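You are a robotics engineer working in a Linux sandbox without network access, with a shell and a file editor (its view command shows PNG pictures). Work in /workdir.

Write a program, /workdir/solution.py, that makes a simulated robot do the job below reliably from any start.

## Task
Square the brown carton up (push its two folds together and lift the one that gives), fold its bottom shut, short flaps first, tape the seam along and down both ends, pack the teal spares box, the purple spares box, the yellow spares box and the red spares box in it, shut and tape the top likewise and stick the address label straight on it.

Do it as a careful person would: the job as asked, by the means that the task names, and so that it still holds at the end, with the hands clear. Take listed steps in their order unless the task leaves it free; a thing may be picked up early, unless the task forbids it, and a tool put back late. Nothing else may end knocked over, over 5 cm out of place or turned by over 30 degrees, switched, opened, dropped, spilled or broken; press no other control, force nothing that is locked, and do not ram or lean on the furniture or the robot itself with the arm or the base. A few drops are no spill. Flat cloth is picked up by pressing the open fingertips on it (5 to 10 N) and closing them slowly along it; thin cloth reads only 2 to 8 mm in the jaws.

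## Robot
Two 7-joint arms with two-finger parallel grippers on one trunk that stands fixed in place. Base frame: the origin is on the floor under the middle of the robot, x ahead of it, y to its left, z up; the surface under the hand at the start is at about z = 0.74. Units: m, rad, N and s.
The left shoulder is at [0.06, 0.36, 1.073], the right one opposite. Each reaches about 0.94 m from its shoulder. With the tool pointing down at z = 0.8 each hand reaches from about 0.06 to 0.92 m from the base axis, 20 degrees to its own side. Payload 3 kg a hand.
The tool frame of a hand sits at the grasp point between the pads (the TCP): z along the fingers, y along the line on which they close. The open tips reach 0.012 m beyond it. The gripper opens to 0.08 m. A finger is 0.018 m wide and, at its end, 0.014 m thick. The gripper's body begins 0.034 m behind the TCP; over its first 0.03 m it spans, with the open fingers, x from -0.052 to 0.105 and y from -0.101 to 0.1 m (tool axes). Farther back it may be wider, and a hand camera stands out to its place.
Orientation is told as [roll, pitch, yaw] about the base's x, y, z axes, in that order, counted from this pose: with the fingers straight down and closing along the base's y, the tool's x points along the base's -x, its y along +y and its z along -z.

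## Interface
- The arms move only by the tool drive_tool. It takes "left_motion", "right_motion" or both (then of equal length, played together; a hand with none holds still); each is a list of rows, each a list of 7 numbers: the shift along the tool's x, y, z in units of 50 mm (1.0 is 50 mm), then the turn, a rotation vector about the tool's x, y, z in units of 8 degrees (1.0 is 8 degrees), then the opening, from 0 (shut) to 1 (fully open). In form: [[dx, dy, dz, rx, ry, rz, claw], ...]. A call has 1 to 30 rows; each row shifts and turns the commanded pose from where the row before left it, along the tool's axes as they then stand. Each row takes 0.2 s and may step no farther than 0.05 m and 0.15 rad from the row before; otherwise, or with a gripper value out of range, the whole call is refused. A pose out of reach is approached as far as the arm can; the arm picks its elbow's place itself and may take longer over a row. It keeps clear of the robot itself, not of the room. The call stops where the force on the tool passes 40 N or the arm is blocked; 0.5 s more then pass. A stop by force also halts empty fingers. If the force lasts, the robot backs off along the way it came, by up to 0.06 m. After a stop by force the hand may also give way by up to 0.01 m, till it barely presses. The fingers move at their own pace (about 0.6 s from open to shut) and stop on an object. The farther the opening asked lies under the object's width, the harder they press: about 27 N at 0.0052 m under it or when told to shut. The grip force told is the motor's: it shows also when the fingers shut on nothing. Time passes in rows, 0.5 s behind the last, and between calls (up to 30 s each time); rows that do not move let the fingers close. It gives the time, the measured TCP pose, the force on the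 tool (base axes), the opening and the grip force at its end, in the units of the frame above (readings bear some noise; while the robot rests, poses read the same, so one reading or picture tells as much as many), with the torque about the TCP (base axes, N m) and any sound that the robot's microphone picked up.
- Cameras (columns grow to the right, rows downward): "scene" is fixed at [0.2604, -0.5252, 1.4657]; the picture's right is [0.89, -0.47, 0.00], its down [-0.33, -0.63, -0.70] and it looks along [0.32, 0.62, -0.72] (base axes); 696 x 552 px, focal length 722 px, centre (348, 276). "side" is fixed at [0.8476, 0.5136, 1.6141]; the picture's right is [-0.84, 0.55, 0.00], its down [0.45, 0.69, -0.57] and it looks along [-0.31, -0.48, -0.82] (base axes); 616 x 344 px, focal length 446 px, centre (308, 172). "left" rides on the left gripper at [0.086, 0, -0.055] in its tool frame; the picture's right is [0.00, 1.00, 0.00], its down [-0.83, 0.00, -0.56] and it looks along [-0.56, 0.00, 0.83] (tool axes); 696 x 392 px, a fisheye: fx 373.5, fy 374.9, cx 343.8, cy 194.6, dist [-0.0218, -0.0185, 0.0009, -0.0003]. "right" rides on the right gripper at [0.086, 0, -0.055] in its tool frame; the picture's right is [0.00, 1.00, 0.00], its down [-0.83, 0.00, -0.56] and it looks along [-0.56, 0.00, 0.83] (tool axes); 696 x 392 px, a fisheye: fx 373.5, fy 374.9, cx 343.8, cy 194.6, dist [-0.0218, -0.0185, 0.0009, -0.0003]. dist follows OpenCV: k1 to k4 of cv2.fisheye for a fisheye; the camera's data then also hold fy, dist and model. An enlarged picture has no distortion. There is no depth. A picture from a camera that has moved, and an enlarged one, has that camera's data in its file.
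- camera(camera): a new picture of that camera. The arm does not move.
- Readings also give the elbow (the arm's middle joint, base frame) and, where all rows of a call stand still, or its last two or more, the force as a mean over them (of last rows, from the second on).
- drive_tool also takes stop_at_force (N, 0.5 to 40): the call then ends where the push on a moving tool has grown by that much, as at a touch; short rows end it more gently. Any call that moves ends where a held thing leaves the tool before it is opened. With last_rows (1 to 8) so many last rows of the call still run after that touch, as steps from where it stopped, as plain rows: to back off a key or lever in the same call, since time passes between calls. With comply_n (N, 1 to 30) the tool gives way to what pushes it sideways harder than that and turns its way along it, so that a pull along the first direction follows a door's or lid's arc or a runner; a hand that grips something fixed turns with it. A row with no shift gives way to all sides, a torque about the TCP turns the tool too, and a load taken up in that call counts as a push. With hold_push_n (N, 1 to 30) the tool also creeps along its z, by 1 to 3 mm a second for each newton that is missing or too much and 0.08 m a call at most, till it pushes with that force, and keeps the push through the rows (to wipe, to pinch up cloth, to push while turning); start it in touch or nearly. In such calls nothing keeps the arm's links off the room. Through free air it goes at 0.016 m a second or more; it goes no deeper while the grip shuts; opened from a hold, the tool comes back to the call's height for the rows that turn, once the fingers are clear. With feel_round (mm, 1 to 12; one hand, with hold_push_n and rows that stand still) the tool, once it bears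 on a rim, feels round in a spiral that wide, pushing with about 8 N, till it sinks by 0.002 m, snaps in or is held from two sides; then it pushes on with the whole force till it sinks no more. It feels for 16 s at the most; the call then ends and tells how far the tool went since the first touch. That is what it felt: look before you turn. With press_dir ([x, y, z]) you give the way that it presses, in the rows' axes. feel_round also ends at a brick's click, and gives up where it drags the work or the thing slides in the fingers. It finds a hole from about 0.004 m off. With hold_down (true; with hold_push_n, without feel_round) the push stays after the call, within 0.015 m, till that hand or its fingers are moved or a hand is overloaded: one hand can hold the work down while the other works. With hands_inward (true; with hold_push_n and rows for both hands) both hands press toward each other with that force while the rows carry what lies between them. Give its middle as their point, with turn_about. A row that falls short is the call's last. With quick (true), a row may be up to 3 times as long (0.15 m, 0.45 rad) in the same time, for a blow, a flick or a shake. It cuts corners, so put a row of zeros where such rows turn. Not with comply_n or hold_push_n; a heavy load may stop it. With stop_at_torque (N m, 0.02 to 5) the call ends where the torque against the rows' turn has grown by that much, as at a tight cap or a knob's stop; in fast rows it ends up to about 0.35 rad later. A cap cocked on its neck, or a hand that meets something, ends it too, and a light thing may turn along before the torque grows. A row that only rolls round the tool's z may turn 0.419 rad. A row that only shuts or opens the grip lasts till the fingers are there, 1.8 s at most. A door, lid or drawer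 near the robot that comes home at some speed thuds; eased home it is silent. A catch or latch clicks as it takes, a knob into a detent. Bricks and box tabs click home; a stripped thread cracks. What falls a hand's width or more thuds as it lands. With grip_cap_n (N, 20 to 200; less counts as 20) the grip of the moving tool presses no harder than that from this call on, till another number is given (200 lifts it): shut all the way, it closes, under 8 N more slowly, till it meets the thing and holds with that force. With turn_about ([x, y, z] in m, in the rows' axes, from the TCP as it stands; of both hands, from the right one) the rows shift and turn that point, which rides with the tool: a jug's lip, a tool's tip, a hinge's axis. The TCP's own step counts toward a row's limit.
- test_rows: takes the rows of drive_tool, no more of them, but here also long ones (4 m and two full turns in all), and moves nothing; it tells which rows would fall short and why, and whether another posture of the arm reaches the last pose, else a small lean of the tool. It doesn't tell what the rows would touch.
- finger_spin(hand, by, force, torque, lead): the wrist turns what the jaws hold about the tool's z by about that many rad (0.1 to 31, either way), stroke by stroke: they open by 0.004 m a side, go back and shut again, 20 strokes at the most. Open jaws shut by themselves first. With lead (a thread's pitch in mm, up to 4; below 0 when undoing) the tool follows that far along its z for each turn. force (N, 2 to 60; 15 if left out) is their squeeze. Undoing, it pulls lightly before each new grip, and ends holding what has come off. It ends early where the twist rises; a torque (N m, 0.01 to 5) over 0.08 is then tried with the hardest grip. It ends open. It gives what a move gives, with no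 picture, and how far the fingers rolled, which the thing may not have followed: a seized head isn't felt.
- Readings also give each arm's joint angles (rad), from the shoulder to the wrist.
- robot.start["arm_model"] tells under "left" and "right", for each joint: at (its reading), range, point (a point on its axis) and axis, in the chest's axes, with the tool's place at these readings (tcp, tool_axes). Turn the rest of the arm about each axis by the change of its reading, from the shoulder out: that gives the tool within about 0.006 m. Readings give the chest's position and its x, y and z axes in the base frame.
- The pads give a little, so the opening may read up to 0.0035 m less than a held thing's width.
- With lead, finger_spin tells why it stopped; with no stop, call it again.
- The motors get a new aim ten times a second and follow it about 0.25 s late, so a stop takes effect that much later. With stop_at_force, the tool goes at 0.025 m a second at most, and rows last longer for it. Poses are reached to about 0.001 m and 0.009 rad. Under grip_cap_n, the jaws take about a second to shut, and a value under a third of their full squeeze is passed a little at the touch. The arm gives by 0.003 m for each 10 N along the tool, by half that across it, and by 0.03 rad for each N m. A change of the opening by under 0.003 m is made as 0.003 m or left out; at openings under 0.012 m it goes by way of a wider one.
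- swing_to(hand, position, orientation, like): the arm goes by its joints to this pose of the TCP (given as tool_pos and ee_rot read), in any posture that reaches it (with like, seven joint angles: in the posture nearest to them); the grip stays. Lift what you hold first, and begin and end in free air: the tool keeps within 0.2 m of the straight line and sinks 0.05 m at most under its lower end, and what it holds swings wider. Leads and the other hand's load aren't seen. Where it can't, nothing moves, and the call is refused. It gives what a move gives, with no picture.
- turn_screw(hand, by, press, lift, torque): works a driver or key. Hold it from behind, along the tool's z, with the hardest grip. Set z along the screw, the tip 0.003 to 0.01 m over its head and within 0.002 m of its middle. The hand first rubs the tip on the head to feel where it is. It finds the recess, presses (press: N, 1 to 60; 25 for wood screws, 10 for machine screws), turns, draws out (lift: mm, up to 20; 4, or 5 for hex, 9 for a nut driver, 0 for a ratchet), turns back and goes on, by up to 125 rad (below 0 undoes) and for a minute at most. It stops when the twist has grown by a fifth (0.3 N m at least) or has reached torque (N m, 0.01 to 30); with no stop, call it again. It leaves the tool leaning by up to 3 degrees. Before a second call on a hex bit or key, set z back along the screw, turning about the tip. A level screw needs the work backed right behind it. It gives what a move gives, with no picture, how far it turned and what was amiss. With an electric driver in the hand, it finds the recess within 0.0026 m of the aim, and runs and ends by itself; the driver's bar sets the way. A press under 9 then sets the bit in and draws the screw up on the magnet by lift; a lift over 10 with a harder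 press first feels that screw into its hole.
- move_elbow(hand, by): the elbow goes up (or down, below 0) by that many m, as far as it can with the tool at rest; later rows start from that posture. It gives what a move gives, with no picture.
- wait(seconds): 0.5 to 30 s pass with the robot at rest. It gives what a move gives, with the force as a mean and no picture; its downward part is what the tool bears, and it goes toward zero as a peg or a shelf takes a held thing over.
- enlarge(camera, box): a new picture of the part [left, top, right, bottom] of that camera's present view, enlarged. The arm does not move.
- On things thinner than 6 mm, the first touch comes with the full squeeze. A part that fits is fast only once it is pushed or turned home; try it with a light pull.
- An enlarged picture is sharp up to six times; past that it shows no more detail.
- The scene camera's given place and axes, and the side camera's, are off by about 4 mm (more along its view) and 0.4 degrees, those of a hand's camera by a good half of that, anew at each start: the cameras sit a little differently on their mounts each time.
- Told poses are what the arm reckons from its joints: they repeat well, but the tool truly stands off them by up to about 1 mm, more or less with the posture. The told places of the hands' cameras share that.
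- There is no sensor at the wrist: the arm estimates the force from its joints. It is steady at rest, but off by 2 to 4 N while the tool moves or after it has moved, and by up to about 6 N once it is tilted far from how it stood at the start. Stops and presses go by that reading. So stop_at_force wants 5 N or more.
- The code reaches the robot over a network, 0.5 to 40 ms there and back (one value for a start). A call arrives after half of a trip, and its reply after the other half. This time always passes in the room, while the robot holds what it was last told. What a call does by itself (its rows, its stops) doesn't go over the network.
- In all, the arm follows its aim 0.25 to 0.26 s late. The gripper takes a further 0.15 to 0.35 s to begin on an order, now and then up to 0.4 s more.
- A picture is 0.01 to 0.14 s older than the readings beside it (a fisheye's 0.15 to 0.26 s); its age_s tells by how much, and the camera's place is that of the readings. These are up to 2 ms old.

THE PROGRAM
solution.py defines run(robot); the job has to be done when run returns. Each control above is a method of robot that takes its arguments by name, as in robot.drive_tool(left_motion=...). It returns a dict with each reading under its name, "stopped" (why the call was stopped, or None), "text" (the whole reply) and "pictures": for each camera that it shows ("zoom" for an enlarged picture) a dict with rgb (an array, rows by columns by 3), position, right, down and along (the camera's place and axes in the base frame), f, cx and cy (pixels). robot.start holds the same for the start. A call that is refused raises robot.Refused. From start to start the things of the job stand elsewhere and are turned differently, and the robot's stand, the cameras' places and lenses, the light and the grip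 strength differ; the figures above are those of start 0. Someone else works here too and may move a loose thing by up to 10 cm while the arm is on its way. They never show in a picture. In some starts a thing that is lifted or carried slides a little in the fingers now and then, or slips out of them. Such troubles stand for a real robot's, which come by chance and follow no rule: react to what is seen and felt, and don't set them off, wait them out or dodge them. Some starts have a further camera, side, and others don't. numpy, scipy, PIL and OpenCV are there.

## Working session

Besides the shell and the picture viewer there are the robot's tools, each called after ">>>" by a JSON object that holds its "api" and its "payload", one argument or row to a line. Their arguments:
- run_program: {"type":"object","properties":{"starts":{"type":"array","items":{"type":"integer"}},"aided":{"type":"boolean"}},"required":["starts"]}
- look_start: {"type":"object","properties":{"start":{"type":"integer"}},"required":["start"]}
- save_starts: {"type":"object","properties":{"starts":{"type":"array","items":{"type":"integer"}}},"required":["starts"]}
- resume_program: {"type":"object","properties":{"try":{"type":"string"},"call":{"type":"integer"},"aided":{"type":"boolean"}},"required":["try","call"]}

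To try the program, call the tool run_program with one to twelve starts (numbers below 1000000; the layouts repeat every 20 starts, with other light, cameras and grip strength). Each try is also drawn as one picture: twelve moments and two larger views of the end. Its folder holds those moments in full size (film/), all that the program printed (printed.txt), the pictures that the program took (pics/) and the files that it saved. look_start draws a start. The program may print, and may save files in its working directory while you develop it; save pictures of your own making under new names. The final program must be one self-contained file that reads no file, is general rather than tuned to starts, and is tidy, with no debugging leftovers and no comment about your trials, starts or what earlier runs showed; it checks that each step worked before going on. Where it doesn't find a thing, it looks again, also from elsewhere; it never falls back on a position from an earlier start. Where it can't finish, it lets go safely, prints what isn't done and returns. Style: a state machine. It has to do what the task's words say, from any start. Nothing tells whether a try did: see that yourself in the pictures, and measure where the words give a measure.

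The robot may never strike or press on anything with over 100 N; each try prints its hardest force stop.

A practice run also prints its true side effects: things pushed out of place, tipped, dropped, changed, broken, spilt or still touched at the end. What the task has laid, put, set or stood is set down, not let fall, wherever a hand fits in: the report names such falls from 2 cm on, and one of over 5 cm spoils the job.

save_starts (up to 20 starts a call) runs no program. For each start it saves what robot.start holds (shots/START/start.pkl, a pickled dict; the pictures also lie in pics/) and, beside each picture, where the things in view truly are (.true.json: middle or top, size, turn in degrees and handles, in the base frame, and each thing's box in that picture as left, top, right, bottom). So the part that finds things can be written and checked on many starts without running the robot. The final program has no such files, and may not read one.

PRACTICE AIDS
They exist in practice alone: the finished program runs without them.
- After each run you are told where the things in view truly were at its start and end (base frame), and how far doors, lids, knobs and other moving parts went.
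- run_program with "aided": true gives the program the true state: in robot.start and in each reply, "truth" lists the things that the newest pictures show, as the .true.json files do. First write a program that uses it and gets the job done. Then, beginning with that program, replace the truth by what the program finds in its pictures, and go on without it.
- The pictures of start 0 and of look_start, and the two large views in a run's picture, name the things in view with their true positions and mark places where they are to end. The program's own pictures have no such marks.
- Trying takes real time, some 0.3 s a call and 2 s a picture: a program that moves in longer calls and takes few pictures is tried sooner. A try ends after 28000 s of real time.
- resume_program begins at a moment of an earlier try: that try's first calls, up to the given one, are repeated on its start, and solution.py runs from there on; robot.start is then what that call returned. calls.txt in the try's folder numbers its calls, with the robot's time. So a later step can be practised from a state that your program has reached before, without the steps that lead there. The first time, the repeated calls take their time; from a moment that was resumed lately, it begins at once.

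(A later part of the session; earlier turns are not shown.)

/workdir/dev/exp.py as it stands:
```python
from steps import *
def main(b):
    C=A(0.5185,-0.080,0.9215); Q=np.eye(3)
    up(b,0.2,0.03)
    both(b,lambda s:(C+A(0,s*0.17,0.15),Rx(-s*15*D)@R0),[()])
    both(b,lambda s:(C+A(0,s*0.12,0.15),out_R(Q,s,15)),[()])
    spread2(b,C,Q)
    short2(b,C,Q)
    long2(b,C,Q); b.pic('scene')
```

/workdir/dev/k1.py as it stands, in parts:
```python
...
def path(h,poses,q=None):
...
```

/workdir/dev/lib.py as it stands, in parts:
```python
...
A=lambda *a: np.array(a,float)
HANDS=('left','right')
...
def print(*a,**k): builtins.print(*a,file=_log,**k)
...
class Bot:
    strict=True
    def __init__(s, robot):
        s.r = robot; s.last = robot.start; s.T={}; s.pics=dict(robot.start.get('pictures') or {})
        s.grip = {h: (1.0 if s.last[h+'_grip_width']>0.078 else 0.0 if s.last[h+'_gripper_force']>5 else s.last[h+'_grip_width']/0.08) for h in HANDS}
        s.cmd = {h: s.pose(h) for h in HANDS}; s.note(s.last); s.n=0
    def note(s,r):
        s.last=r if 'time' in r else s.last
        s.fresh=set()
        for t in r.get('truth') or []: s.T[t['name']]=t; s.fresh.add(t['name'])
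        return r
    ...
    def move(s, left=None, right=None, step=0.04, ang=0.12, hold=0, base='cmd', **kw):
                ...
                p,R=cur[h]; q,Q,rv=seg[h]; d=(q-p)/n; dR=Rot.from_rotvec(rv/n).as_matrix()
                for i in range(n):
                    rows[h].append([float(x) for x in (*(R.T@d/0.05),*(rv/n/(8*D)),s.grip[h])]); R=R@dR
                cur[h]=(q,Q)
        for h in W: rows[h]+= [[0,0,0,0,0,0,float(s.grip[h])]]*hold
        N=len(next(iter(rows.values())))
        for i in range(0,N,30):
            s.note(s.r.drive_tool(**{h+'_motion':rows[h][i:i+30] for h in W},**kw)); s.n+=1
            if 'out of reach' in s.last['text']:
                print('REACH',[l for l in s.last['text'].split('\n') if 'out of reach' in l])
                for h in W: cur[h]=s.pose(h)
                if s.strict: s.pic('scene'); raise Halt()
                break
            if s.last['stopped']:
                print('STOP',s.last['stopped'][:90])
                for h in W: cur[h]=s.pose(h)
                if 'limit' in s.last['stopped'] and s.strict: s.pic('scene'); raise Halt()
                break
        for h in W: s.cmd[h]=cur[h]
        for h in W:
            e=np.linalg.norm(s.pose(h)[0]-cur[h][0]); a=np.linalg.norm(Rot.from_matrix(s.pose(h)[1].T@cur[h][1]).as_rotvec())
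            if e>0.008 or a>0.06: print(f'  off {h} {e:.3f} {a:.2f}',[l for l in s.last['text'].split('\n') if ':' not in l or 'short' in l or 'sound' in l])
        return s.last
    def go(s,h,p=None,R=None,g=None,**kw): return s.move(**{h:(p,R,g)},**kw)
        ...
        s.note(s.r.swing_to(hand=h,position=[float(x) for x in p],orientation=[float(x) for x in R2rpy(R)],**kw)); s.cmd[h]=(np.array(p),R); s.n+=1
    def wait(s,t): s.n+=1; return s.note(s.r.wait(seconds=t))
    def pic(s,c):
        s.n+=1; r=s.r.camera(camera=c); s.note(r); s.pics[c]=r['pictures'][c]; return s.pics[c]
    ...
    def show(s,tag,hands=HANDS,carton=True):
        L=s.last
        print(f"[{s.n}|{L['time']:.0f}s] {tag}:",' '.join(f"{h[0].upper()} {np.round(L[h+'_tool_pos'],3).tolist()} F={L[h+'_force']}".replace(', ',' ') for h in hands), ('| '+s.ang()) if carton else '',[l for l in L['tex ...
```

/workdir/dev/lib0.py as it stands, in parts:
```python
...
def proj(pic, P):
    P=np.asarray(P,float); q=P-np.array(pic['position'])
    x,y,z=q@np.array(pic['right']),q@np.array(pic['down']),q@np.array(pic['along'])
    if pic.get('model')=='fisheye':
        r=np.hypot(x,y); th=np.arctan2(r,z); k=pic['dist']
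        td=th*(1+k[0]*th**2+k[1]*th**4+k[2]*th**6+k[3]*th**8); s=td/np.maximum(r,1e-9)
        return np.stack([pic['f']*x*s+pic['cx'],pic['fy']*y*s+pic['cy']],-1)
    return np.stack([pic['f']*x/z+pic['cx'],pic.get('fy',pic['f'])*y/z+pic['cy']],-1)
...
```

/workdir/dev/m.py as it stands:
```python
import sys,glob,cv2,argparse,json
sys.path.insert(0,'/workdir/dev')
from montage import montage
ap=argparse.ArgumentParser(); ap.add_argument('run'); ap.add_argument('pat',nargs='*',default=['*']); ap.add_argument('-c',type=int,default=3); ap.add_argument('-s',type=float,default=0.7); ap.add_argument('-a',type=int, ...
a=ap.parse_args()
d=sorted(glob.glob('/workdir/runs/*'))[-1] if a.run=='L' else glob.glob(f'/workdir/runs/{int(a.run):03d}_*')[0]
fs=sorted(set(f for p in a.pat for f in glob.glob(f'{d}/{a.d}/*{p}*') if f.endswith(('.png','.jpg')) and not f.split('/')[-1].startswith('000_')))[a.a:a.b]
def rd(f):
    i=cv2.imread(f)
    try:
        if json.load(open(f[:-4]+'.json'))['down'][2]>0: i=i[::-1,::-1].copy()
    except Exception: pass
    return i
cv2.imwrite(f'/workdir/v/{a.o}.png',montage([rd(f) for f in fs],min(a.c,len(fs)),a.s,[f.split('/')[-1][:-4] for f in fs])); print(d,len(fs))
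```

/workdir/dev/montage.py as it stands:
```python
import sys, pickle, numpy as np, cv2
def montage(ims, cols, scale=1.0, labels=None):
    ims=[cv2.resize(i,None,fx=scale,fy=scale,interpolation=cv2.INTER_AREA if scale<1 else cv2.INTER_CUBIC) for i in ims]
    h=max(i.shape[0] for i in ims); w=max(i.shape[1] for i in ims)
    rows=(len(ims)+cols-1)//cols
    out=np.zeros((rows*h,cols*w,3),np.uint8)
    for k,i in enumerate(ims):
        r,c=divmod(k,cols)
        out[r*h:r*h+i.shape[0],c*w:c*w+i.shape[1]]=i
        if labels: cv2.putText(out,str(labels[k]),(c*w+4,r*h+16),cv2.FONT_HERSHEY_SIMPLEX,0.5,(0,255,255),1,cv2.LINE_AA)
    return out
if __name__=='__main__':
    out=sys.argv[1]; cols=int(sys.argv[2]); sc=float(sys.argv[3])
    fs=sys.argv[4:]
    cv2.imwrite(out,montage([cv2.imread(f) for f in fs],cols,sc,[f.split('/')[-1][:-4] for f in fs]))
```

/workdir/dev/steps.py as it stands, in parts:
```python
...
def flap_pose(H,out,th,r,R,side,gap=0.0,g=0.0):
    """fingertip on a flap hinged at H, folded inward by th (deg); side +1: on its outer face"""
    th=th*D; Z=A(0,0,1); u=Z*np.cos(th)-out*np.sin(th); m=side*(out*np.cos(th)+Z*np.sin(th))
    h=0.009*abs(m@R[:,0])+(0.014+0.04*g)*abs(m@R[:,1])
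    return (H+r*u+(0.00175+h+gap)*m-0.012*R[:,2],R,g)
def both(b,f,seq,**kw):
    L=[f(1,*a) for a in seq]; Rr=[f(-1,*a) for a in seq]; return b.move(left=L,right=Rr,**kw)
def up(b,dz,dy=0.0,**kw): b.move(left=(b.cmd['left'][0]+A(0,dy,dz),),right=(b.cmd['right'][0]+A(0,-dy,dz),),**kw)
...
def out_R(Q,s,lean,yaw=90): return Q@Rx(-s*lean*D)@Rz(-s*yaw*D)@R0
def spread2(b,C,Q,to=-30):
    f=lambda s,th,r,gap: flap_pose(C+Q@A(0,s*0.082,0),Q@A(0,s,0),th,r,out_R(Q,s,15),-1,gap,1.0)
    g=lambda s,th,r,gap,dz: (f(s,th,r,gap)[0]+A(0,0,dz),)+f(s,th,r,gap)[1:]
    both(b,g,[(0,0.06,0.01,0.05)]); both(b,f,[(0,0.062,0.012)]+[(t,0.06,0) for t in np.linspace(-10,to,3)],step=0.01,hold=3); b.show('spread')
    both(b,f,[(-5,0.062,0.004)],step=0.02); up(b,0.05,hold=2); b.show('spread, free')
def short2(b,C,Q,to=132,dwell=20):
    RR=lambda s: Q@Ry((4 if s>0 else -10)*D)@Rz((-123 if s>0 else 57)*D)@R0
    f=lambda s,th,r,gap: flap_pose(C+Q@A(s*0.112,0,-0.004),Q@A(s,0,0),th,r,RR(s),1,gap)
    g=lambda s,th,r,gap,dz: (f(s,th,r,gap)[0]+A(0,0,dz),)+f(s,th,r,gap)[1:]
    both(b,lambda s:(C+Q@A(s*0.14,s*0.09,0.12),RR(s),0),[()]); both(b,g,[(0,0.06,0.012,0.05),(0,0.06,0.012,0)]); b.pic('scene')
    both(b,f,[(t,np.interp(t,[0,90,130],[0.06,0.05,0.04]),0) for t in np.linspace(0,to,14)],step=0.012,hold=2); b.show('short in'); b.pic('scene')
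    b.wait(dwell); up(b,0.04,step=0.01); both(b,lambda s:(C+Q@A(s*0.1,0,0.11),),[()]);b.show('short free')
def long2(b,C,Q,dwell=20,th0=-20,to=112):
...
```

```bash
cd /workdir; dev/L; python3 dev/m.py L scene -c 3 -s 0.7 -a 1
```

```text
== /workdir/runs/034_start19
[5|127s] spread: L [0.518 0.024 0.993] F=[0.6 -7.4 3.2] R [0.519 -0.185 0.992] F=[0.5 5.7 3.0] | rw=89 lw=89 bw=91 lb=0 rb=0.3 fb=-28.2 bb=-28 lt? rt? ft=0.1 bt=0 C=[0.519, 0.002, 0.871] yaw -180.0 tilt 90 
[7|129s] spread, free: L [0.519 -0.004 1.047] F=[-1.4 -1.1 -1.3] R [0.519 -0.156 1.047] F=[0.6 0.3 0.5] | rw=89 lw=89 bw=91 lb=0 rb=0.3 fb=-11.1 bb=-10.8 lt? rt? ft=0.1 bt=0 C=[0.519, 0.002, 0.871] yaw -180.0 tilt 90 
[11|140s] short in: L [0.589 -0.082 0.915] F=[-9.2 0.0 3.5] R [0.446 -0.08 0.916] F=[8.7 -0.7 3.3] | rw=88.7 lw=88.7 bw=91.3 lb=128.7 rb=120.7 fb=-11.1 bb=-11 lt=0 rt=0.8 ft? bt? C=[0.517, 0.001, 0.871] yaw 179.0 tilt 90 
[15|163s] short free: L [0.618 -0.08 1.032] F=[-0.5 -0.1 -0.1] R [0.418 -0.081 1.033] F=[1.2 0.0 -1.2] | rw? lw=87.8 bw=92.2 lb=78.6 rb=73.6 fb=-11 bb=-10.9 lt=0 rt=0.8 ft? bt=0.9 C=[0.519, 0.002, 0.871] yaw 179.0 tilt 90 
STOP stopped in row 3 (left hand): the arm was blocked (upper arm on something outside); the co
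STOP stopped in row 2 (left hand): the arm was blocked (upper arm on something outside); the co
STOP stopped in row 3 (left hand): the arm was blocked (upper arm on something outside); the co
[20|168s] long 45: L [0.582 0.026 1.035] F=[-0.5 -1.0 1.7] R [0.455 -0.202 1.035] F=[1.8 0.3 0.3] | rw=87.8 lw=87.8 bw=92.2 lb=78.6 rb=73.6 fb=-11 bb=-10.9 lt? rt? ft=0.3 bt=0.9 C=[0.519, 0.002, 0.871] yaw 179.0 tilt 90 
STOP stopped in row 2 (left hand): the arm was blocked; the commanded pose is now the measured 
[22|169s] long 90: L [0.58 0.013 1.034] F=[-0.7 -0.2 0.1] R [0.455 -0.199 1.034] F=[2.2 1.1 -0.7] | rw=87.8 lw=87.8 bw=92.2 lb=78.6 rb=73.6 fb=-11 bb=-10.9 lt? rt? ft=0.3 bt=0.9 C=[0.519, 0.002, 0.871] yaw 179.0 tilt 90 
STOP stopped in row 4 (left hand): the arm was blocked (upper arm on something outside); the co
[23|170s] long in: L [0.571 0.004 1.018] F=[-0.8 -1.2 0.3] R [0.466 -0.188 1.019] F=[1.9 -0.2 -0.9] | rw=87.5 lw=87.5 bw=92.5 lb=78.5 rb=73.5 fb=-11 bb=-10.8 lt? rt? ft=0.7 bt=-0.1 C=[0.52, 0.003, 0.871] yaw 179.0 tilt 90 
[25|191s] dwell: L [0.57 0.004 1.018] F=[-0.8 -1.2 0.3] R [0.465 -0.187 1.019] F=[1.8 0.5 0.0] | rw=87.5 lw=87.5 bw=92.5 lb=78.5 rb=73.5 fb=-11 bb=-10.8 lt? rt? ft=0.7 bt=-0.1 C=[0.52, 0.003, 0.871] yaw 179.0 tilt 90 
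[26|194s] long free: L [0.57 0.015 1.098] F=[-0.1 -0.5 -0.5] R [0.463 -0.197 1.099] F=[2.6 -0.3 -0.7] | rw=87.5 lw=87.5 bw=92.5 lb=78.5 rb=73.5 fb=-11 bb=-10.8 lt? rt? ft=0.7 bt=-0.1 C=[0.52, 0.003, 0.871] yaw 179.0 tilt 90 
[27|204s] 10 s: L [0.57 0.015 1.098] F=[-0.2 -0.4 -0.7] R [0.463 -0.197 1.099] F=[2.6 -0.3 -0.8] | rw=87.5 lw=87.5 bw=92.5 lb=78.5 rb=73.5 fb=-11 bb=-10.8 lt? rt? ft=0.7 bt=-0.1 C=[0.52, 0.003, 0.871] yaw 179.0 tilt 90 
/workdir/runs/034_start19 6
```

View /workdir/v/m.png

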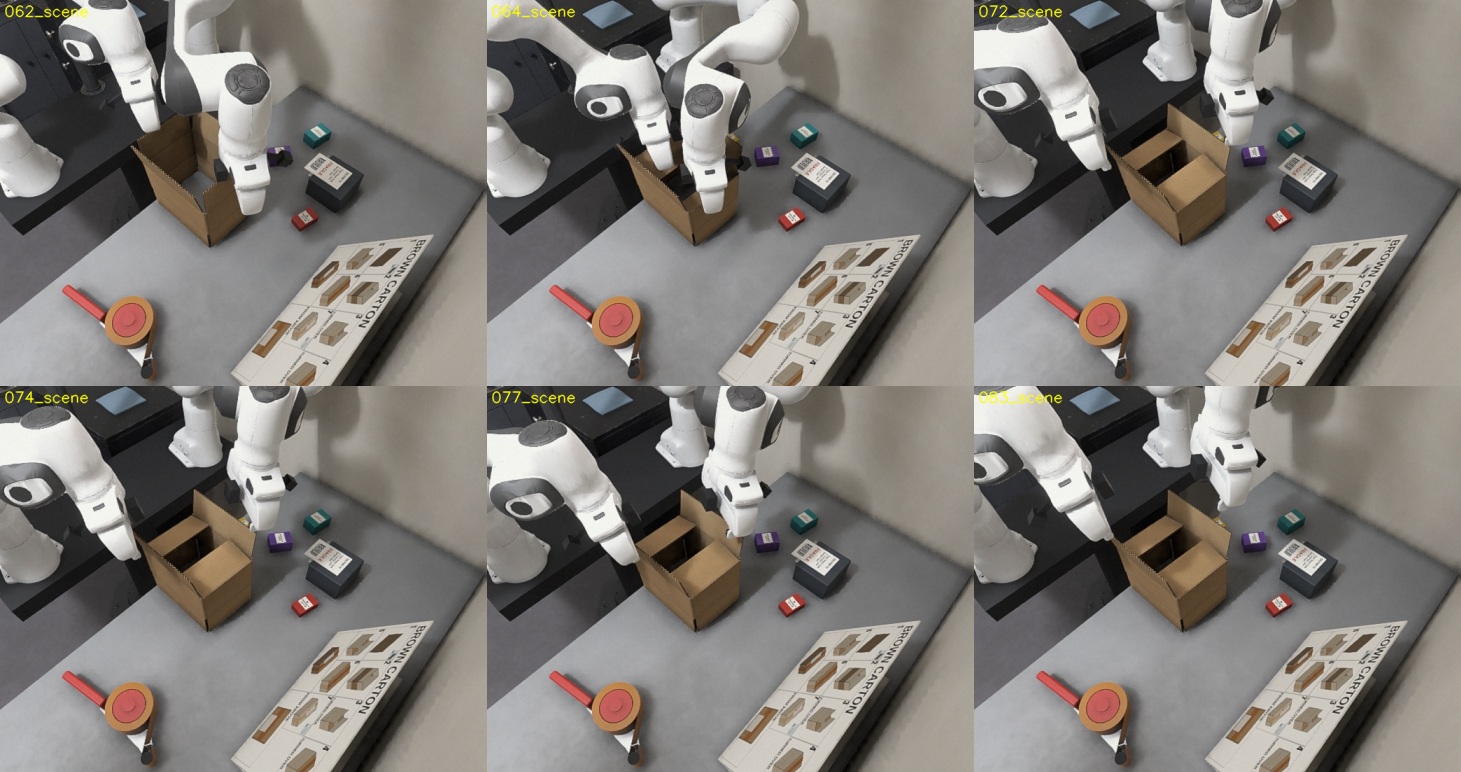

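```bash
cd /workdir; python3 - <<'E'
import sys; sys.path.insert(0,'dev')
from lib import *
from montage import montage
ims=[]
for k in range(20):
    s=pickle.load(open(f'shots/{k}/start.pkl','rb')); p=s['pictures']['scene']; im=np.ascontiguousarray(p['rgb'][...,::-1])
    for y,c in ((0.5,(0,255,0)),(0.6,(0,255,255)),(0.7,(0,0,255)),(0.8,(255,0,0))):
        uv=proj(p,[(x,y,0.74) for x in np.linspace(0.3,1.0,10)]).astype(np.int32); cv2.polylines(im,[uv],False,c,1)
    ims.append(im); print(k,s['left_elbow'],s['right_elbow'],s['chest position'],list(s['pictures']))
cv2.imwrite('v/m.png',montage(ims,5,0.5,[str(k) for k in range(20)]))
E
```

```text
0 [-0.0539, 0.3639, 1.3789] [0.183, -0.2797, 1.365] [-0.0001, 0.0001, 1.0731] ['scene', 'right', 'left', 'side']
1 [0.038, 0.362, 1.399] [0.114, -0.322, 1.3931] [0.0, -0.0001, 1.0729] ['scene', 'right', 'left', 'side']
2 [0.1038, 0.3549, 1.3971] [0.2029, -0.3308, 1.3651] [0.0001, 0.0001, 1.0728] ['scene', 'right', 'left', 'side']
3 [0.016, 0.3539, 1.397] [0.0641, -0.347, 1.399] [0.0, -0.0001, 1.0731] ['scene', 'right', 'left', 'side']
4 [0.041, 0.3559, 1.3991] [0.211, -0.3081, 1.3579] [-0.0001, 0.0001, 1.0729] ['scene', 'right', 'left', 'side']
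5 [0.1279, 0.3609, 1.3921] [0.1771, -0.2859, 1.3691] [-0.0001, -0.0, 1.073] ['scene', 'right', 'left', 'side']
6 [0.109, 0.3541, 1.3961] [0.186, -0.3192, 1.371] [0.0, -0.0, 1.073] ['scene', 'right', 'left', 'side']
7 [-0.0251, 0.364, 1.388] [0.121, -0.313, 1.39] [-0.0, 0.0002, 1.0733] ['scene', 'right', 'left', 'side']
8 [0.0141, 0.342, 1.396] [0.1039, -0.306, 1.392] [-0.0001, 0.0001, 1.0728] ['scene', 'right', 'left', 'side']
9 [0.13, 0.356, 1.392] [0.093, -0.339, 1.397] [-0.0001, 0.0, 1.073] ['scene', 'right', 'left', 'side']
10 [0.0638, 0.3589, 1.4001] [0.142, -0.3171, 1.3861] [-0.0002, 0.0001, 1.073] ['scene', 'right', 'left', 'side']
11 [0.116, 0.3649, 1.3951] [0.138, -0.3051, 1.3851] [0.0, 0.0, 1.0731] ['scene', 'right', 'left', 'side']
12 [-0.0271, 0.3608, 1.3881] [0.1181, -0.3259, 1.3929] [0.0, -0.0, 1.0728] ['scene', 'right', 'left', 'side']
13 [0.0463, 0.3609, 1.3991] [0.2021, -0.3049, 1.3622] [0.0, -0.0, 1.073] ['scene', 'right', 'left', 'side']
14 [0.038, 0.3541, 1.3991] [0.132, -0.3269, 1.39] [-0.0, 0.0, 1.073] ['scene', 'right', 'left', 'side']
15 [0.084, 0.353, 1.399] [0.1789, -0.338, 1.3759] [-0.0001, -0.0001, 1.073] ['scene', 'right', 'left', 'side']
16 [0.0038, 0.3581, 1.395] [0.133, -0.3071, 1.387] [0.0, -0.0001, 1.0729] ['scene', 'right', 'left', 'side']
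17 [-0.008, 0.3639, 1.3929] [0.2241, -0.313, 1.352] [0.0, 0.0002, 1.073] ['scene', 'right', 'left', 'side']
18 [0.1149, 0.3469, 1.395] [0.0881, -0.3469, 1.3982] [0.0, -0.0001, 1.073] ['scene', 'right', 'left', 'side']
19 [0.046, 0.353, 1.3989] [0.1791, -0.3291, 1.3761] [0.0, -0.0001, 1.0731] ['scene', 'right', 'left', 'side']
```

View /workdir/v/m.png

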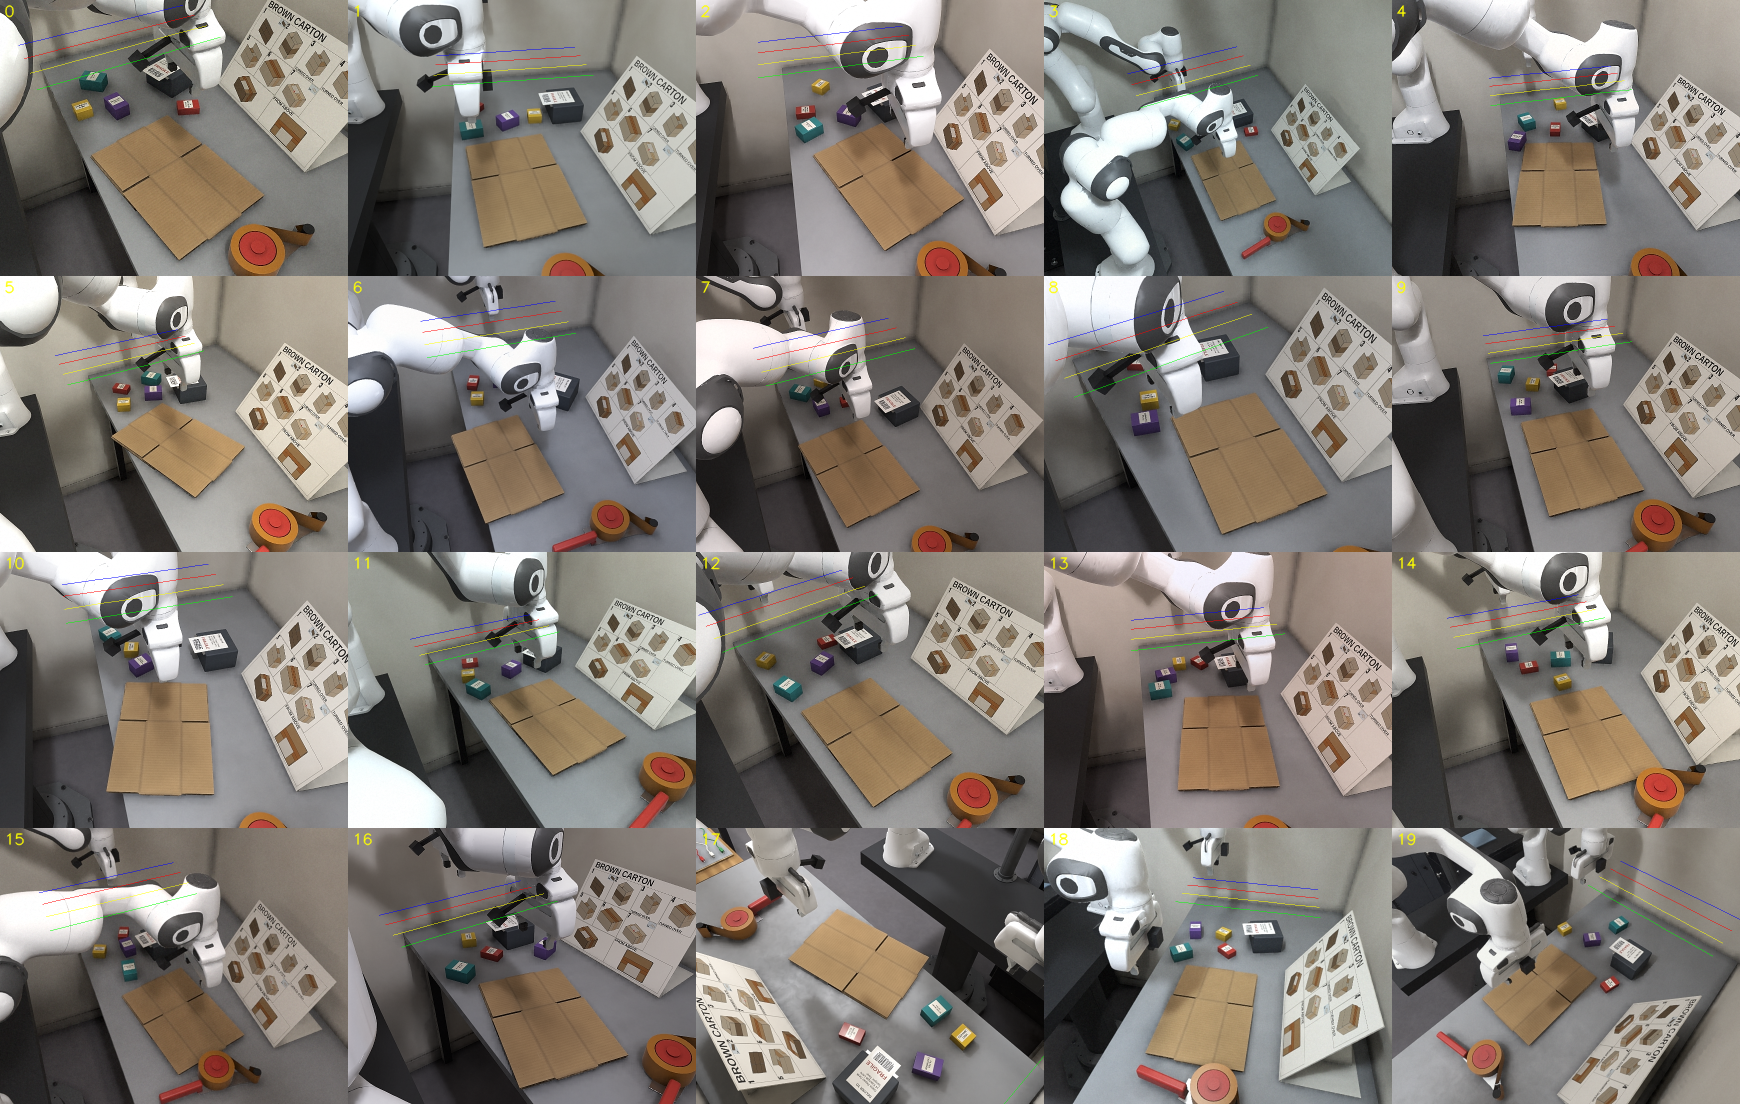

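```bash
cd /workdir; python3 - <<'E'
s=open('dev/lib.py').read()
s=s.replace("if 'limit' in s.last['stopped'] and s.strict:","if ('limit' in s.last['stopped'] or 'blocked' in s.last['stopped']) and s.strict:")
s=s.replace("""            if 'out of reach' in""","""            if s.trace: print('   call',s.n,' '.join(f"{h[0]} p={np.round(s.last[h+'_tool_pos'],2).tolist()} el={np.round(s.last[h+'_elbow'],2).tolist()} q={np.round(s.last[h+'_joint angles'],1).tolist()}".replace(', ',' ') for h in s.trace))
            if 'out of reach' in""")
s=s.replace("    strict=True\n","    strict=True; trace=()\n")
s=s.replace("    def wait(s,t)","    def elbow(s,h,by): s.n+=1; s.note(s.r.move_elbow(hand=h,by=by)); print('   elbow',h,s.last[h+'_elbow'],np.round(s.last[h+'_joint angles'],1),s.last['text'].split('\\n')[0][:150])\n    def wait(s,t)")
open('dev/lib.py','w').write(s)
s=open('dev/exp.py').read()
s=s.replace("    up(b,0.2,0.03)","    b.trace=('left','right'); up(b,0.2,0.03)")
s=s.replace("    short2(b,C,Q)","    b.elbow('left',0.1); short2(b,C,Q,dwell=1); b.elbow('left',0.1)")
open('dev/exp.py','w').write(s)
E
```

```text
(no output)
```

>>> {"api": "resume_program", "payload": {
  "try": "029_start19",
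  "call": 35,
  "aided": true
}}

```text
start 19: the program ran to its end; ended at 152 s after 23 calls; force stops 1, the hardest at 46 N; side effects: spares back bottom is still touched; spares front bottom is still touched; picture: runs/035_start19/film.png
truly, at the start (base frame, m): brown carton middle [0.573, -0.035, 0.742], turned -90.0 degrees; teal spares box middle [0.604, 0.352, 0.76], turned 169.0 degrees; brown carton inside top [0.528, -0.035, 0.823], turned -90.0 degrees; purple spares box middle [0.569, 0.201, 0.761], turned 141.0 degrees; yellow spares box middle [0.436, 0.169, 0.756], turned 78.0 degrees; red spares box middle [0.763, 0.076, 0.752], turned 166.0 degrees; address label middle [0.73, 0.215, 0.815], turned -90.0 degrees; brown carton back wall middle [0.573, -0.195, 0.751], turned to 178.0 degrees (shut 90.0, open 0.0); brown carton back top flap middle [0.664, -0.195, 0.751], turned to 0.0 degrees (shut 90.0, open 0.0); brown carton back bottom flap middle [0.482, -0.195, 0.751], turned to 0.0 degrees (shut 90.0, open 0.0); brown carton front top flap middle [0.664, -0.035, 0.742], turned to 0.0 degrees (shut 90.0, open 0.0); brown carton left wall middle [0.573, -0.005, 0.748], turned to 2.0 degrees (shut 90.0, open 0.0); brown carton left top flap middle [0.66, -0.005, 0.748], turned to 0.0 degrees (shut 90.0, open 0.0); red tape gun middle [0.604, -0.441, 0.769], turned 10.0 degrees; brown carton front bottom flap middle [0.482, -0.035, 0.742], turned to 0.0 degrees (shut 90.0, open 0.0); brown carton left bottom flap middle [0.486, -0.005, 0.748], turned to 0.0 degrees (shut 90.0, open 0.0)
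truly, at the end (base frame, m): brown carton middle [0.514, 0.003, 0.871], turned 180.0 degrees; teal spares box middle [0.604, 0.352, 0.76], turned 169.0 degrees; brown carton inside top [0.514, -0.079, 0.916], turned 180.0 degrees; purple spares box middle [0.569, 0.201, 0.761], turned 141.0 degrees; yellow spares box middle [0.436, 0.169, 0.756], turned 78.0 degrees; red spares box middle [0.763, 0.076, 0.752], turned 166.0 degrees; address label middle [0.73, 0.215, 0.815], turned -90.0 degrees; brown carton back bottom flap middle [0.513, -0.156, 0.963], turned to 6.5 degrees (shut 90.0, open 0.0); brown carton front bottom flap middle [0.514, -0.002, 0.963], turned to 6.4 degrees (shut 90.0, open 0.0); brown carton back wall middle [0.513, -0.161, 0.871], turned to 90.1 degrees (shut 90.0, open 0.0); brown carton left bottom flap middle [0.587, -0.079, 0.932], turned to 70.1 degrees (shut 90.0, open 0.0); brown carton right bottom flap middle [0.439, -0.079, 0.934], turned to 67.5 degrees (shut 90.0, open 0.0); brown carton left wall middle [0.625, -0.079, 0.871], turned to 89.9 degrees (shut 90.0, open 0.0); brown carton right wall middle [0.402, -0.079, 0.871], turned to 89.9 degrees (shut 90.0, open 0.0); brown carton front top flap middle [0.514, 0.002, 0.78], turned to 1.4 degrees (shut 90.0, open 0.0); brown carton back top flap middle [0.513, -0.161, 0.78], turned to 0.5 degrees (shut 90.0, open 0.0)
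truly, parts that move: brown carton back wall turns from 90 (shut) to 0 (open) degrees: 178 at the start, 90.1 to 178 on the way, 90.1 at the end; brown carton back top flap turns from 90 (shut) to 0 (open) degrees: 0 at the start, 0 to 1.2 on the way, 0.5 at the end; brown carton back bottom flap turns from 90 (shut) to 0 (open) degrees: 0 at the start, -28 to 6.5 on the way, 6.5 at the end; brown carton front top flap turns from 90 (shut) to 0 (open) degrees: 0 at the start, 0 to 1.4 on the way, 1.4 at the end; brown carton left wall turns from 90 (shut) to 0 (open) degrees: 2 at the start, 2 to 89.9 on the way, 89.9 at the end; brown carton left top flap turns from 90 (shut) to 0 (open) degrees: 0 at the start, 0 to 0 on the way, 0 at the end; brown carton front bottom flap turns from 90 (shut) to 0 (open) degrees: 0 at the start, -28.1 to 6.4 on the way, 6.4 at the end; brown carton left bottom flap turns from 90 (shut) to 0 (open) degrees: 0 at the start, 0 to 126.6 on the way, 70.1 at the end
```

```bash
cd /workdir; dev/L; python3 dev/m.py L scene -c 3 -s 0.7 -a 1
```

```text
== /workdir/runs/035_start19
   call 1 l p=[0.52 0.08 1.07] el=[0.17 0.34 1.38] q=[0.3 0.1 -0.1 2.3 1.5 1.4 1.6] r p=[0.52 -0.24 1.07] el=[0.17 -0.39 1.38] q=[-0.5 0.1 0.4 2.3 1.2 1.7 1.5]
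   call 2 l p=[0.52 0.09 1.07] el=[0.11 0.34 1.4] q=[0.5 -0.1 0.0 2.2 0.3 0.9 0.3] r p=[0.52 -0.25 1.07] el=[0.06 -0.32 1.4] q=[-0.4 -0.3 0.5 2.3 0.4 1.1 -0.1]
   call 3 l p=[0.52 0.04 1.07] el=[0.12 0.32 1.39] q=[0.5 -0.0 0.0 2.1 0.3 0.9 -1.2] r p=[0.52 -0.2 1.07] el=[0.07 -0.33 1.4] q=[-0.1 -0.2 0.4 2.3 0.4 1.0 -1.6]
   call 4 l p=[0.52 -0.02 1.04] el=[0.15 0.3 1.38] q=[0.6 0.1 0.1 2.1 0.3 0.8 -1.1] r p=[0.52 -0.14 1.04] el=[0.09 -0.33 1.4] q=[-0.1 -0.1 0.4 2.3 0.4 0.9 -1.5]
   call 5 l p=[0.52 0.02 0.99] el=[0.15 0.3 1.38] q=[0.5 0.1 0.1 2.2 0.3 0.7 -1.2] r p=[0.52 -0.18 0.99] el=[0.11 -0.33 1.4] q=[-0.1 -0.1 0.4 2.4 0.4 0.8 -1.6]
[5|127s] spread: L [0.519 0.024 0.993] F=[-0.7 -7.6 3.8] R [0.519 -0.184 0.992] F=[2.0 5.9 3.4] | rw=89.3 lw=89.3 bw=90.7 lb=0 rb=0.3 fb=-28.1 bb=-28 lt? rt? ft=-0 bt=0.4 C=[0.518, 0.002, 0.871] yaw -180.0 tilt 90 
   call 6 l p=[0.52 -0.0 1.0] el=[0.16 0.29 1.38] q=[0.6 0.1 0.1 2.1 0.3 0.7 -1.2] r p=[0.52 -0.16 1.0] el=[0.11 -0.33 1.39] q=[-0.1 -0.1 0.4 2.4 0.4 0.8 -1.5]
   call 7 l p=[0.52 -0.0 1.05] el=[0.14 0.3 1.38] q=[0.5 0.1 0.1 2.1 0.3 0.8 -1.1] r p=[0.52 -0.16 1.05] el=[0.09 -0.33 1.4] q=[-0.1 -0.2 0.4 2.3 0.4 0.9 -1.5]
[7|129s] spread, free: L [0.518 -0.004 1.047] F=[-1.6 0.4 -0.3] R [0.519 -0.156 1.047] F=[0.4 -0.2 0.7] | rw=89.3 lw=89.3 bw=90.7 lb=0 rb=0.3 fb=-10.8 bb=-10.8 lt? rt? ft=-0 bt=0.4 C=[0.518, 0.002, 0.871] yaw -180.0 tilt 90 
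   elbow left [0.144, 0.3007, 1.3829] [ 0.5  0.1  0.1  2.1  0.3  0.8 -1.1] time: 130.0
   call 9 l p=[0.66 0.01 1.04] el=[0.26 0.24 1.31] q=[0.5 0.5 -0.0 1.4 0.1 1.3 -1.7] r p=[0.38 -0.17 1.04] el=[-0.1 -0.29 1.35] q=[-0.1 -0.8 0.7 2.8 0.5 0.9 -0.8]
   call 10 l p=[0.66 -0.08 0.99] el=[0.29 0.2 1.24] q=[0.6 0.8 0.0 1.1 0.0 1.3 -1.5] r p=[0.37 -0.08 0.99] el=[-0.05 -0.28 1.37] q=[-0.2 -0.5 1.0 2.7 0.5 0.7 -0.6]
   call 12 l p=[0.59 -0.08 0.92] el=[0.38 0.34 1.12] q=[-0.2 1.4 1.5 1.5 -1.4 1.6 -0.9] r p=[0.45 -0.08 0.92] el=[0.15 -0.33 1.39] q=[-0.8 0.1 1.4 2.6 -0.4 0.5 -0.0]
[12|140s] short in: L [0.589 -0.082 0.916] F=[-7.7 0.1 4.9] R [0.446 -0.08 0.916] F=[6.4 -1.6 2.7] | rw=87.4 lw=87.4 bw=92.6 lb=126.5 rb=121.3 fb=-10.8 bb=-11 lt=0 rt=0.8 ft? bt? C=[0.52, 0.001, 0.871] yaw 179.0 tilt 90 
   call 15 l p=[0.59 -0.08 0.95] el=[0.38 0.34 1.13] q=[-0.2 1.4 1.6 1.4 -1.3 1.6 -0.9] r p=[0.44 -0.08 0.95] el=[0.16 -0.4 1.38] q=[-1.2 0.3 1.8 2.5 -0.7 0.7 0.2]
   call 16 l p=[0.62 -0.08 1.03] el=[0.37 0.31 1.16] q=[-0.1 1.3 1.6 1.2 -1.3 1.8 -1.0] r p=[0.42 -0.08 1.03] el=[0.15 -0.47 1.37] q=[-1.4 0.6 2.1 2.5 -0.7 1.0 0.2]
[16|144s] short free: L [0.618 -0.08 1.033] F=[-0.6 -0.1 -0.6] R [0.419 -0.081 1.033] F=[2.4 -0.4 0.8] | rw? lw=87.5 bw=92.5 lb=70.1 rb=67.5 fb=-10.8 bb=-11 lt=0 rt=0.8 ft? bt=0.9 C=[0.52, 0.001, 0.871] yaw 179.0 tilt 90 
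   elbow left [0.3159, 0.2799, 1.2601] [ 0.1  0.8  0.9  1.3 -0.5  1.4 -1.2] time: 145.9
   call 18 l p=[0.6 0.04 1.04] el=[0.26 0.36 1.33] q=[-0.4 0.5 1.0 1.7 -0.4 1.2 -1.4] r p=[0.44 -0.2 1.04] el=[0.11 -0.56 1.32] q=[-1.7 0.8 2.2 2.6 -0.9 1.1 0.1]
   call 19 l p=[0.52 0.06 1.03] el=[0.18 0.43 1.37] q=[-1.2 0.4 1.7 2.4 0.3 0.6 -1.3] r p=[0.52 -0.22 1.03] el=[0.16 -0.65 1.18] q=[-1.5 1.3 1.7 2.4 -0.8 1.0 -0.8]
   call 20 l p=[0.52 0.05 0.98] el=[0.21 0.42 1.36] q=[-1.0 0.4 1.5 2.4 0.3 0.5 -1.4] r p=[0.52 -0.21 0.99] el=[0.17 -0.65 1.18] q=[-1.5 1.3 1.6 2.4 -0.9 0.9 -0.8]
   call 22 l p=[0.53 0.01 0.99] el=[0.22 0.39 1.36] q=[-0.7 0.4 1.3 2.3 0.3 0.5 -1.3] r p=[0.52 -0.17 0.99] el=[0.21 -0.62 1.2] q=[-1.3 1.2 1.6 2.4 -0.9 0.8 -0.7]
STOP stopped in row 8 (right hand): the force on the tool passed its limit at 46 N (the reading
HALT
/workdir/runs/035_start19 4
```

View /workdir/v/m.png

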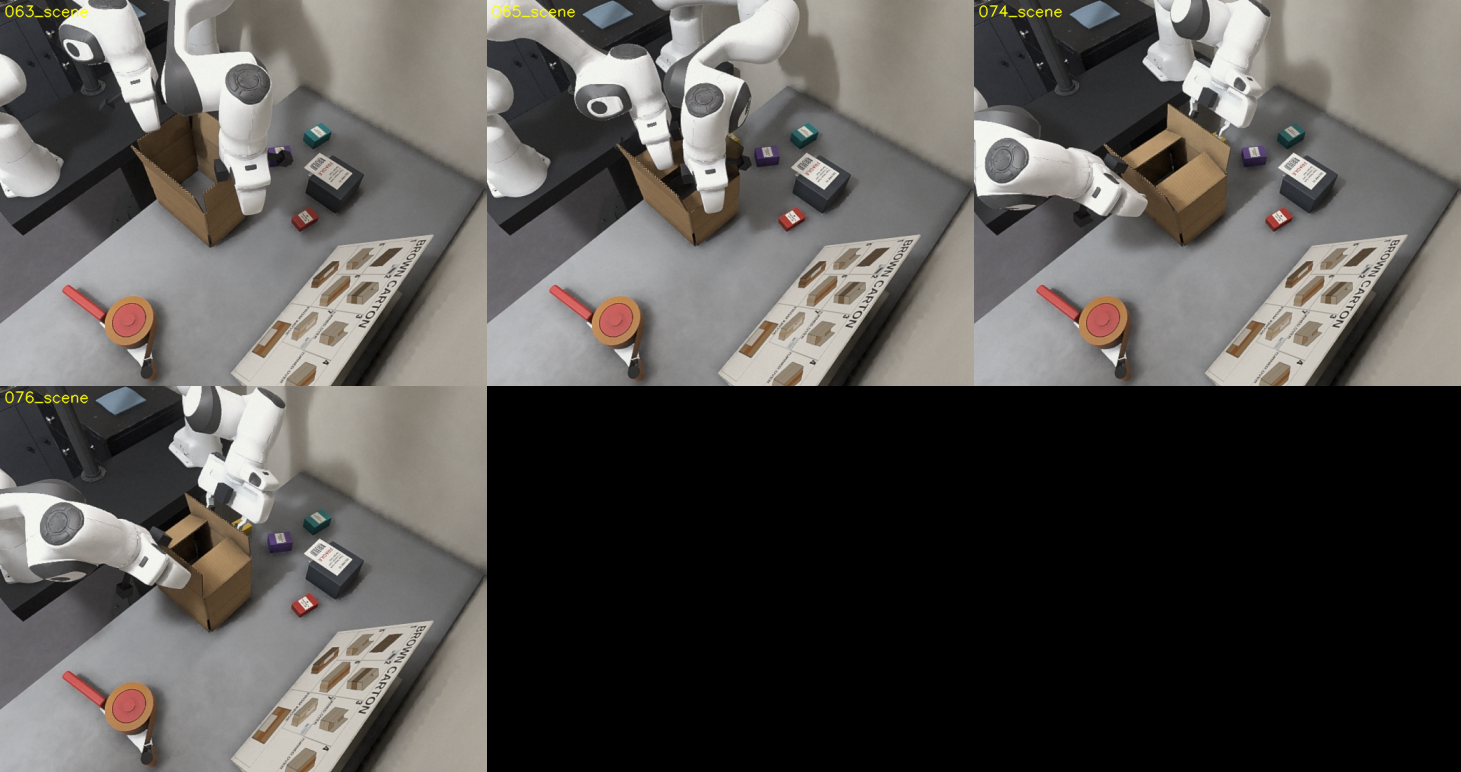

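```bash
cd /workdir; cat > dev/exp.py <<'E'
from steps import *
def main(b):
    C=A(0.5185,-0.080,0.9215); Q=np.eye(3)
    up(b,0.2,0.03)
    both(b,lambda s:(C+A(0,s*0.17,0.15),Rx(-s*15*D)@R0),[()])
    both(b,lambda s:(C+A(0,s*0.12,0.15),out_R(Q,s,15)),[()])
    spread2(b,C,Q)
    RR=lambda s: Q@Ry((4 if s>0 else -10)*D)@Rz((-123 if s>0 else 57)*D)@R0
    f=lambda s,th,r,gap: flap_pose(C+Q@A(s*0.112,0,-0.004),Q@A(s,0,0),th,r,RR(s),1,gap)
    g=lambda s,th,r,gap,dz: (f(s,th,r,gap)[0]+A(0,0,dz),)+f(s,th,r,gap)[1:]
    rr=lambda t: np.interp(t,[0,90,130,160],[0.06,0.05,0.04,0.036])
    def arc(a,c): both(b,f,[(t,rr(t),0) for t in np.linspace(a,c,int(abs(c-a)/10)+2)[1:]],step=0.012,hold=2); b.show(f'at {c}')
    both(b,lambda s:(C+Q@A(s*0.14,s*0.09,0.12),RR(s),0),[()]); both(b,g,[(0,0.06,0.012,0.05),(0,0.06,0.012,0)])
    arc(0,135); arc(135,143); arc(143,150); arc(150,65)
    for dw in (10,30,30):
        arc(65,150); b.wait(dw); arc(150,65)
    up(b,0.08); b.trace=HANDS
    b.go('right',C+A(-0.1,-0.15,0.13)); b.elbow('right',0.2); b.elbow('left',0.2)
    b.go('left',C+A(0.08,0.12,0.13)); b.elbow('right',0.2); b.elbow('left',0.2)
    long2(b,C,Q); b.pic('scene')
E
```

```text
(no output)
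```

>>> {"api": "resume_program", "payload": {
  "try": "029_start19",
  "call": 35,
  "aided": true
}}

```text
start 19: the program ran to its end; ended at 254 s after 38 calls; force stops 1, the hardest at 43 N; side effects: spares back bottom is still touched; spares front bottom is still touched; picture: runs/036_start19/film.png
truly, at the start (base frame, m): brown carton middle [0.573, -0.035, 0.742], turned -90.0 degrees; teal spares box middle [0.604, 0.352, 0.76], turned 169.0 degrees; brown carton inside top [0.528, -0.035, 0.823], turned -90.0 degrees; purple spares box middle [0.569, 0.201, 0.761], turned 141.0 degrees; yellow spares box middle [0.436, 0.169, 0.756], turned 78.0 degrees; red spares box middle [0.763, 0.076, 0.752], turned 166.0 degrees; address label middle [0.73, 0.215, 0.815], turned -90.0 degrees; brown carton back wall middle [0.573, -0.195, 0.751], turned to 178.0 degrees (shut 90.0, open 0.0); brown carton back top flap middle [0.664, -0.195, 0.751], turned to 0.0 degrees (shut 90.0, open 0.0); brown carton back bottom flap middle [0.482, -0.195, 0.751], turned to 0.0 degrees (shut 90.0, open 0.0); brown carton front top flap middle [0.664, -0.035, 0.742], turned to 0.0 degrees (shut 90.0, open 0.0); brown carton left wall middle [0.573, -0.005, 0.748], turned to 2.0 degrees (shut 90.0, open 0.0); brown carton left top flap middle [0.66, -0.005, 0.748], turned to 0.0 degrees (shut 90.0, open 0.0); red tape gun middle [0.604, -0.441, 0.769], turned 10.0 degrees; brown carton front bottom flap middle [0.482, -0.035, 0.742], turned to 0.0 degrees (shut 90.0, open 0.0); brown carton left bottom flap middle [0.486, -0.005, 0.748], turned to 0.0 degrees (shut 90.0, open 0.0)
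truly, at the end (base frame, m): brown carton middle [0.525, 0.001, 0.871], turned -180.0 degrees; teal spares box middle [0.604, 0.352, 0.76], turned 169.0 degrees; brown carton inside top [0.525, -0.081, 0.916], turned -180.0 degrees; purple spares box middle [0.569, 0.201, 0.761], turned 141.0 degrees; yellow spares box middle [0.436, 0.169, 0.756], turned 78.0 degrees; red spares box middle [0.763, 0.076, 0.752], turned 166.0 degrees; address label middle [0.73, 0.215, 0.815], turned -90.0 degrees; brown carton back bottom flap middle [0.519, -0.122, 0.922], turned to 89.6 degrees (shut 90.0, open 0.0); brown carton front bottom flap middle [0.525, -0.04, 0.923], turned to 88.7 degrees (shut 90.0, open 0.0); brown carton right bottom flap middle [0.451, -0.082, 0.918], turned to 89.7 degrees (shut 90.0, open 0.0); brown carton back wall middle [0.519, -0.162, 0.871], turned to 92.4 degrees (shut 90.0, open 0.0); brown carton left bottom flap middle [0.593, -0.079, 0.918], turned to 89.7 degrees (shut 90.0, open 0.0); brown carton left wall middle [0.634, -0.081, 0.871], turned to 87.6 degrees (shut 90.0, open 0.0); brown carton back top flap middle [0.519, -0.162, 0.78], turned to 0.8 degrees (shut 90.0, open 0.0); brown carton front top flap middle [0.525, 0.001, 0.78], turned to 0.7 degrees (shut 90.0, open 0.0); brown carton left top flap middle [0.634, -0.081, 0.784], turned to 0.0 degrees (shut 90.0, open 0.0)
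truly, parts that move: brown carton back wall turns from 90 (shut) to 0 (open) degrees: 178 at the start, 90.6 to 178 on the way, 92.4 at the end; brown carton back top flap turns from 90 (shut) to 0 (open) degrees: 0 at the start, 0 to 0.8 on the way, 0.8 at the end; brown carton back bottom flap turns from 90 (shut) to 0 (open) degrees: 0 at the start, -28 to 89.6 on the way, 89.6 at the end; brown carton front top flap turns from 90 (shut) to 0 (open) degrees: 0 at the start, 0 to 0.9 on the way, 0.7 at the end; brown carton left wall turns from 90 (shut) to 0 (open) degrees: 2 at the start, 2 to 89.4 on the way, 87.6 at the end; brown carton left top flap turns from 90 (shut) to 0 (open) degrees: 0 at the start, 0 to 0 on the way, 0 at the end; brown carton front bottom flap turns from 90 (shut) to 0 (open) degrees: 0 at the start, -28.1 to 88.8 on the way, 88.7 at the end; brown carton left bottom flap turns from 90 (shut) to 0 (open) degrees: 0 at the start, 0 to 147 on the way, 89.7 at the end
```

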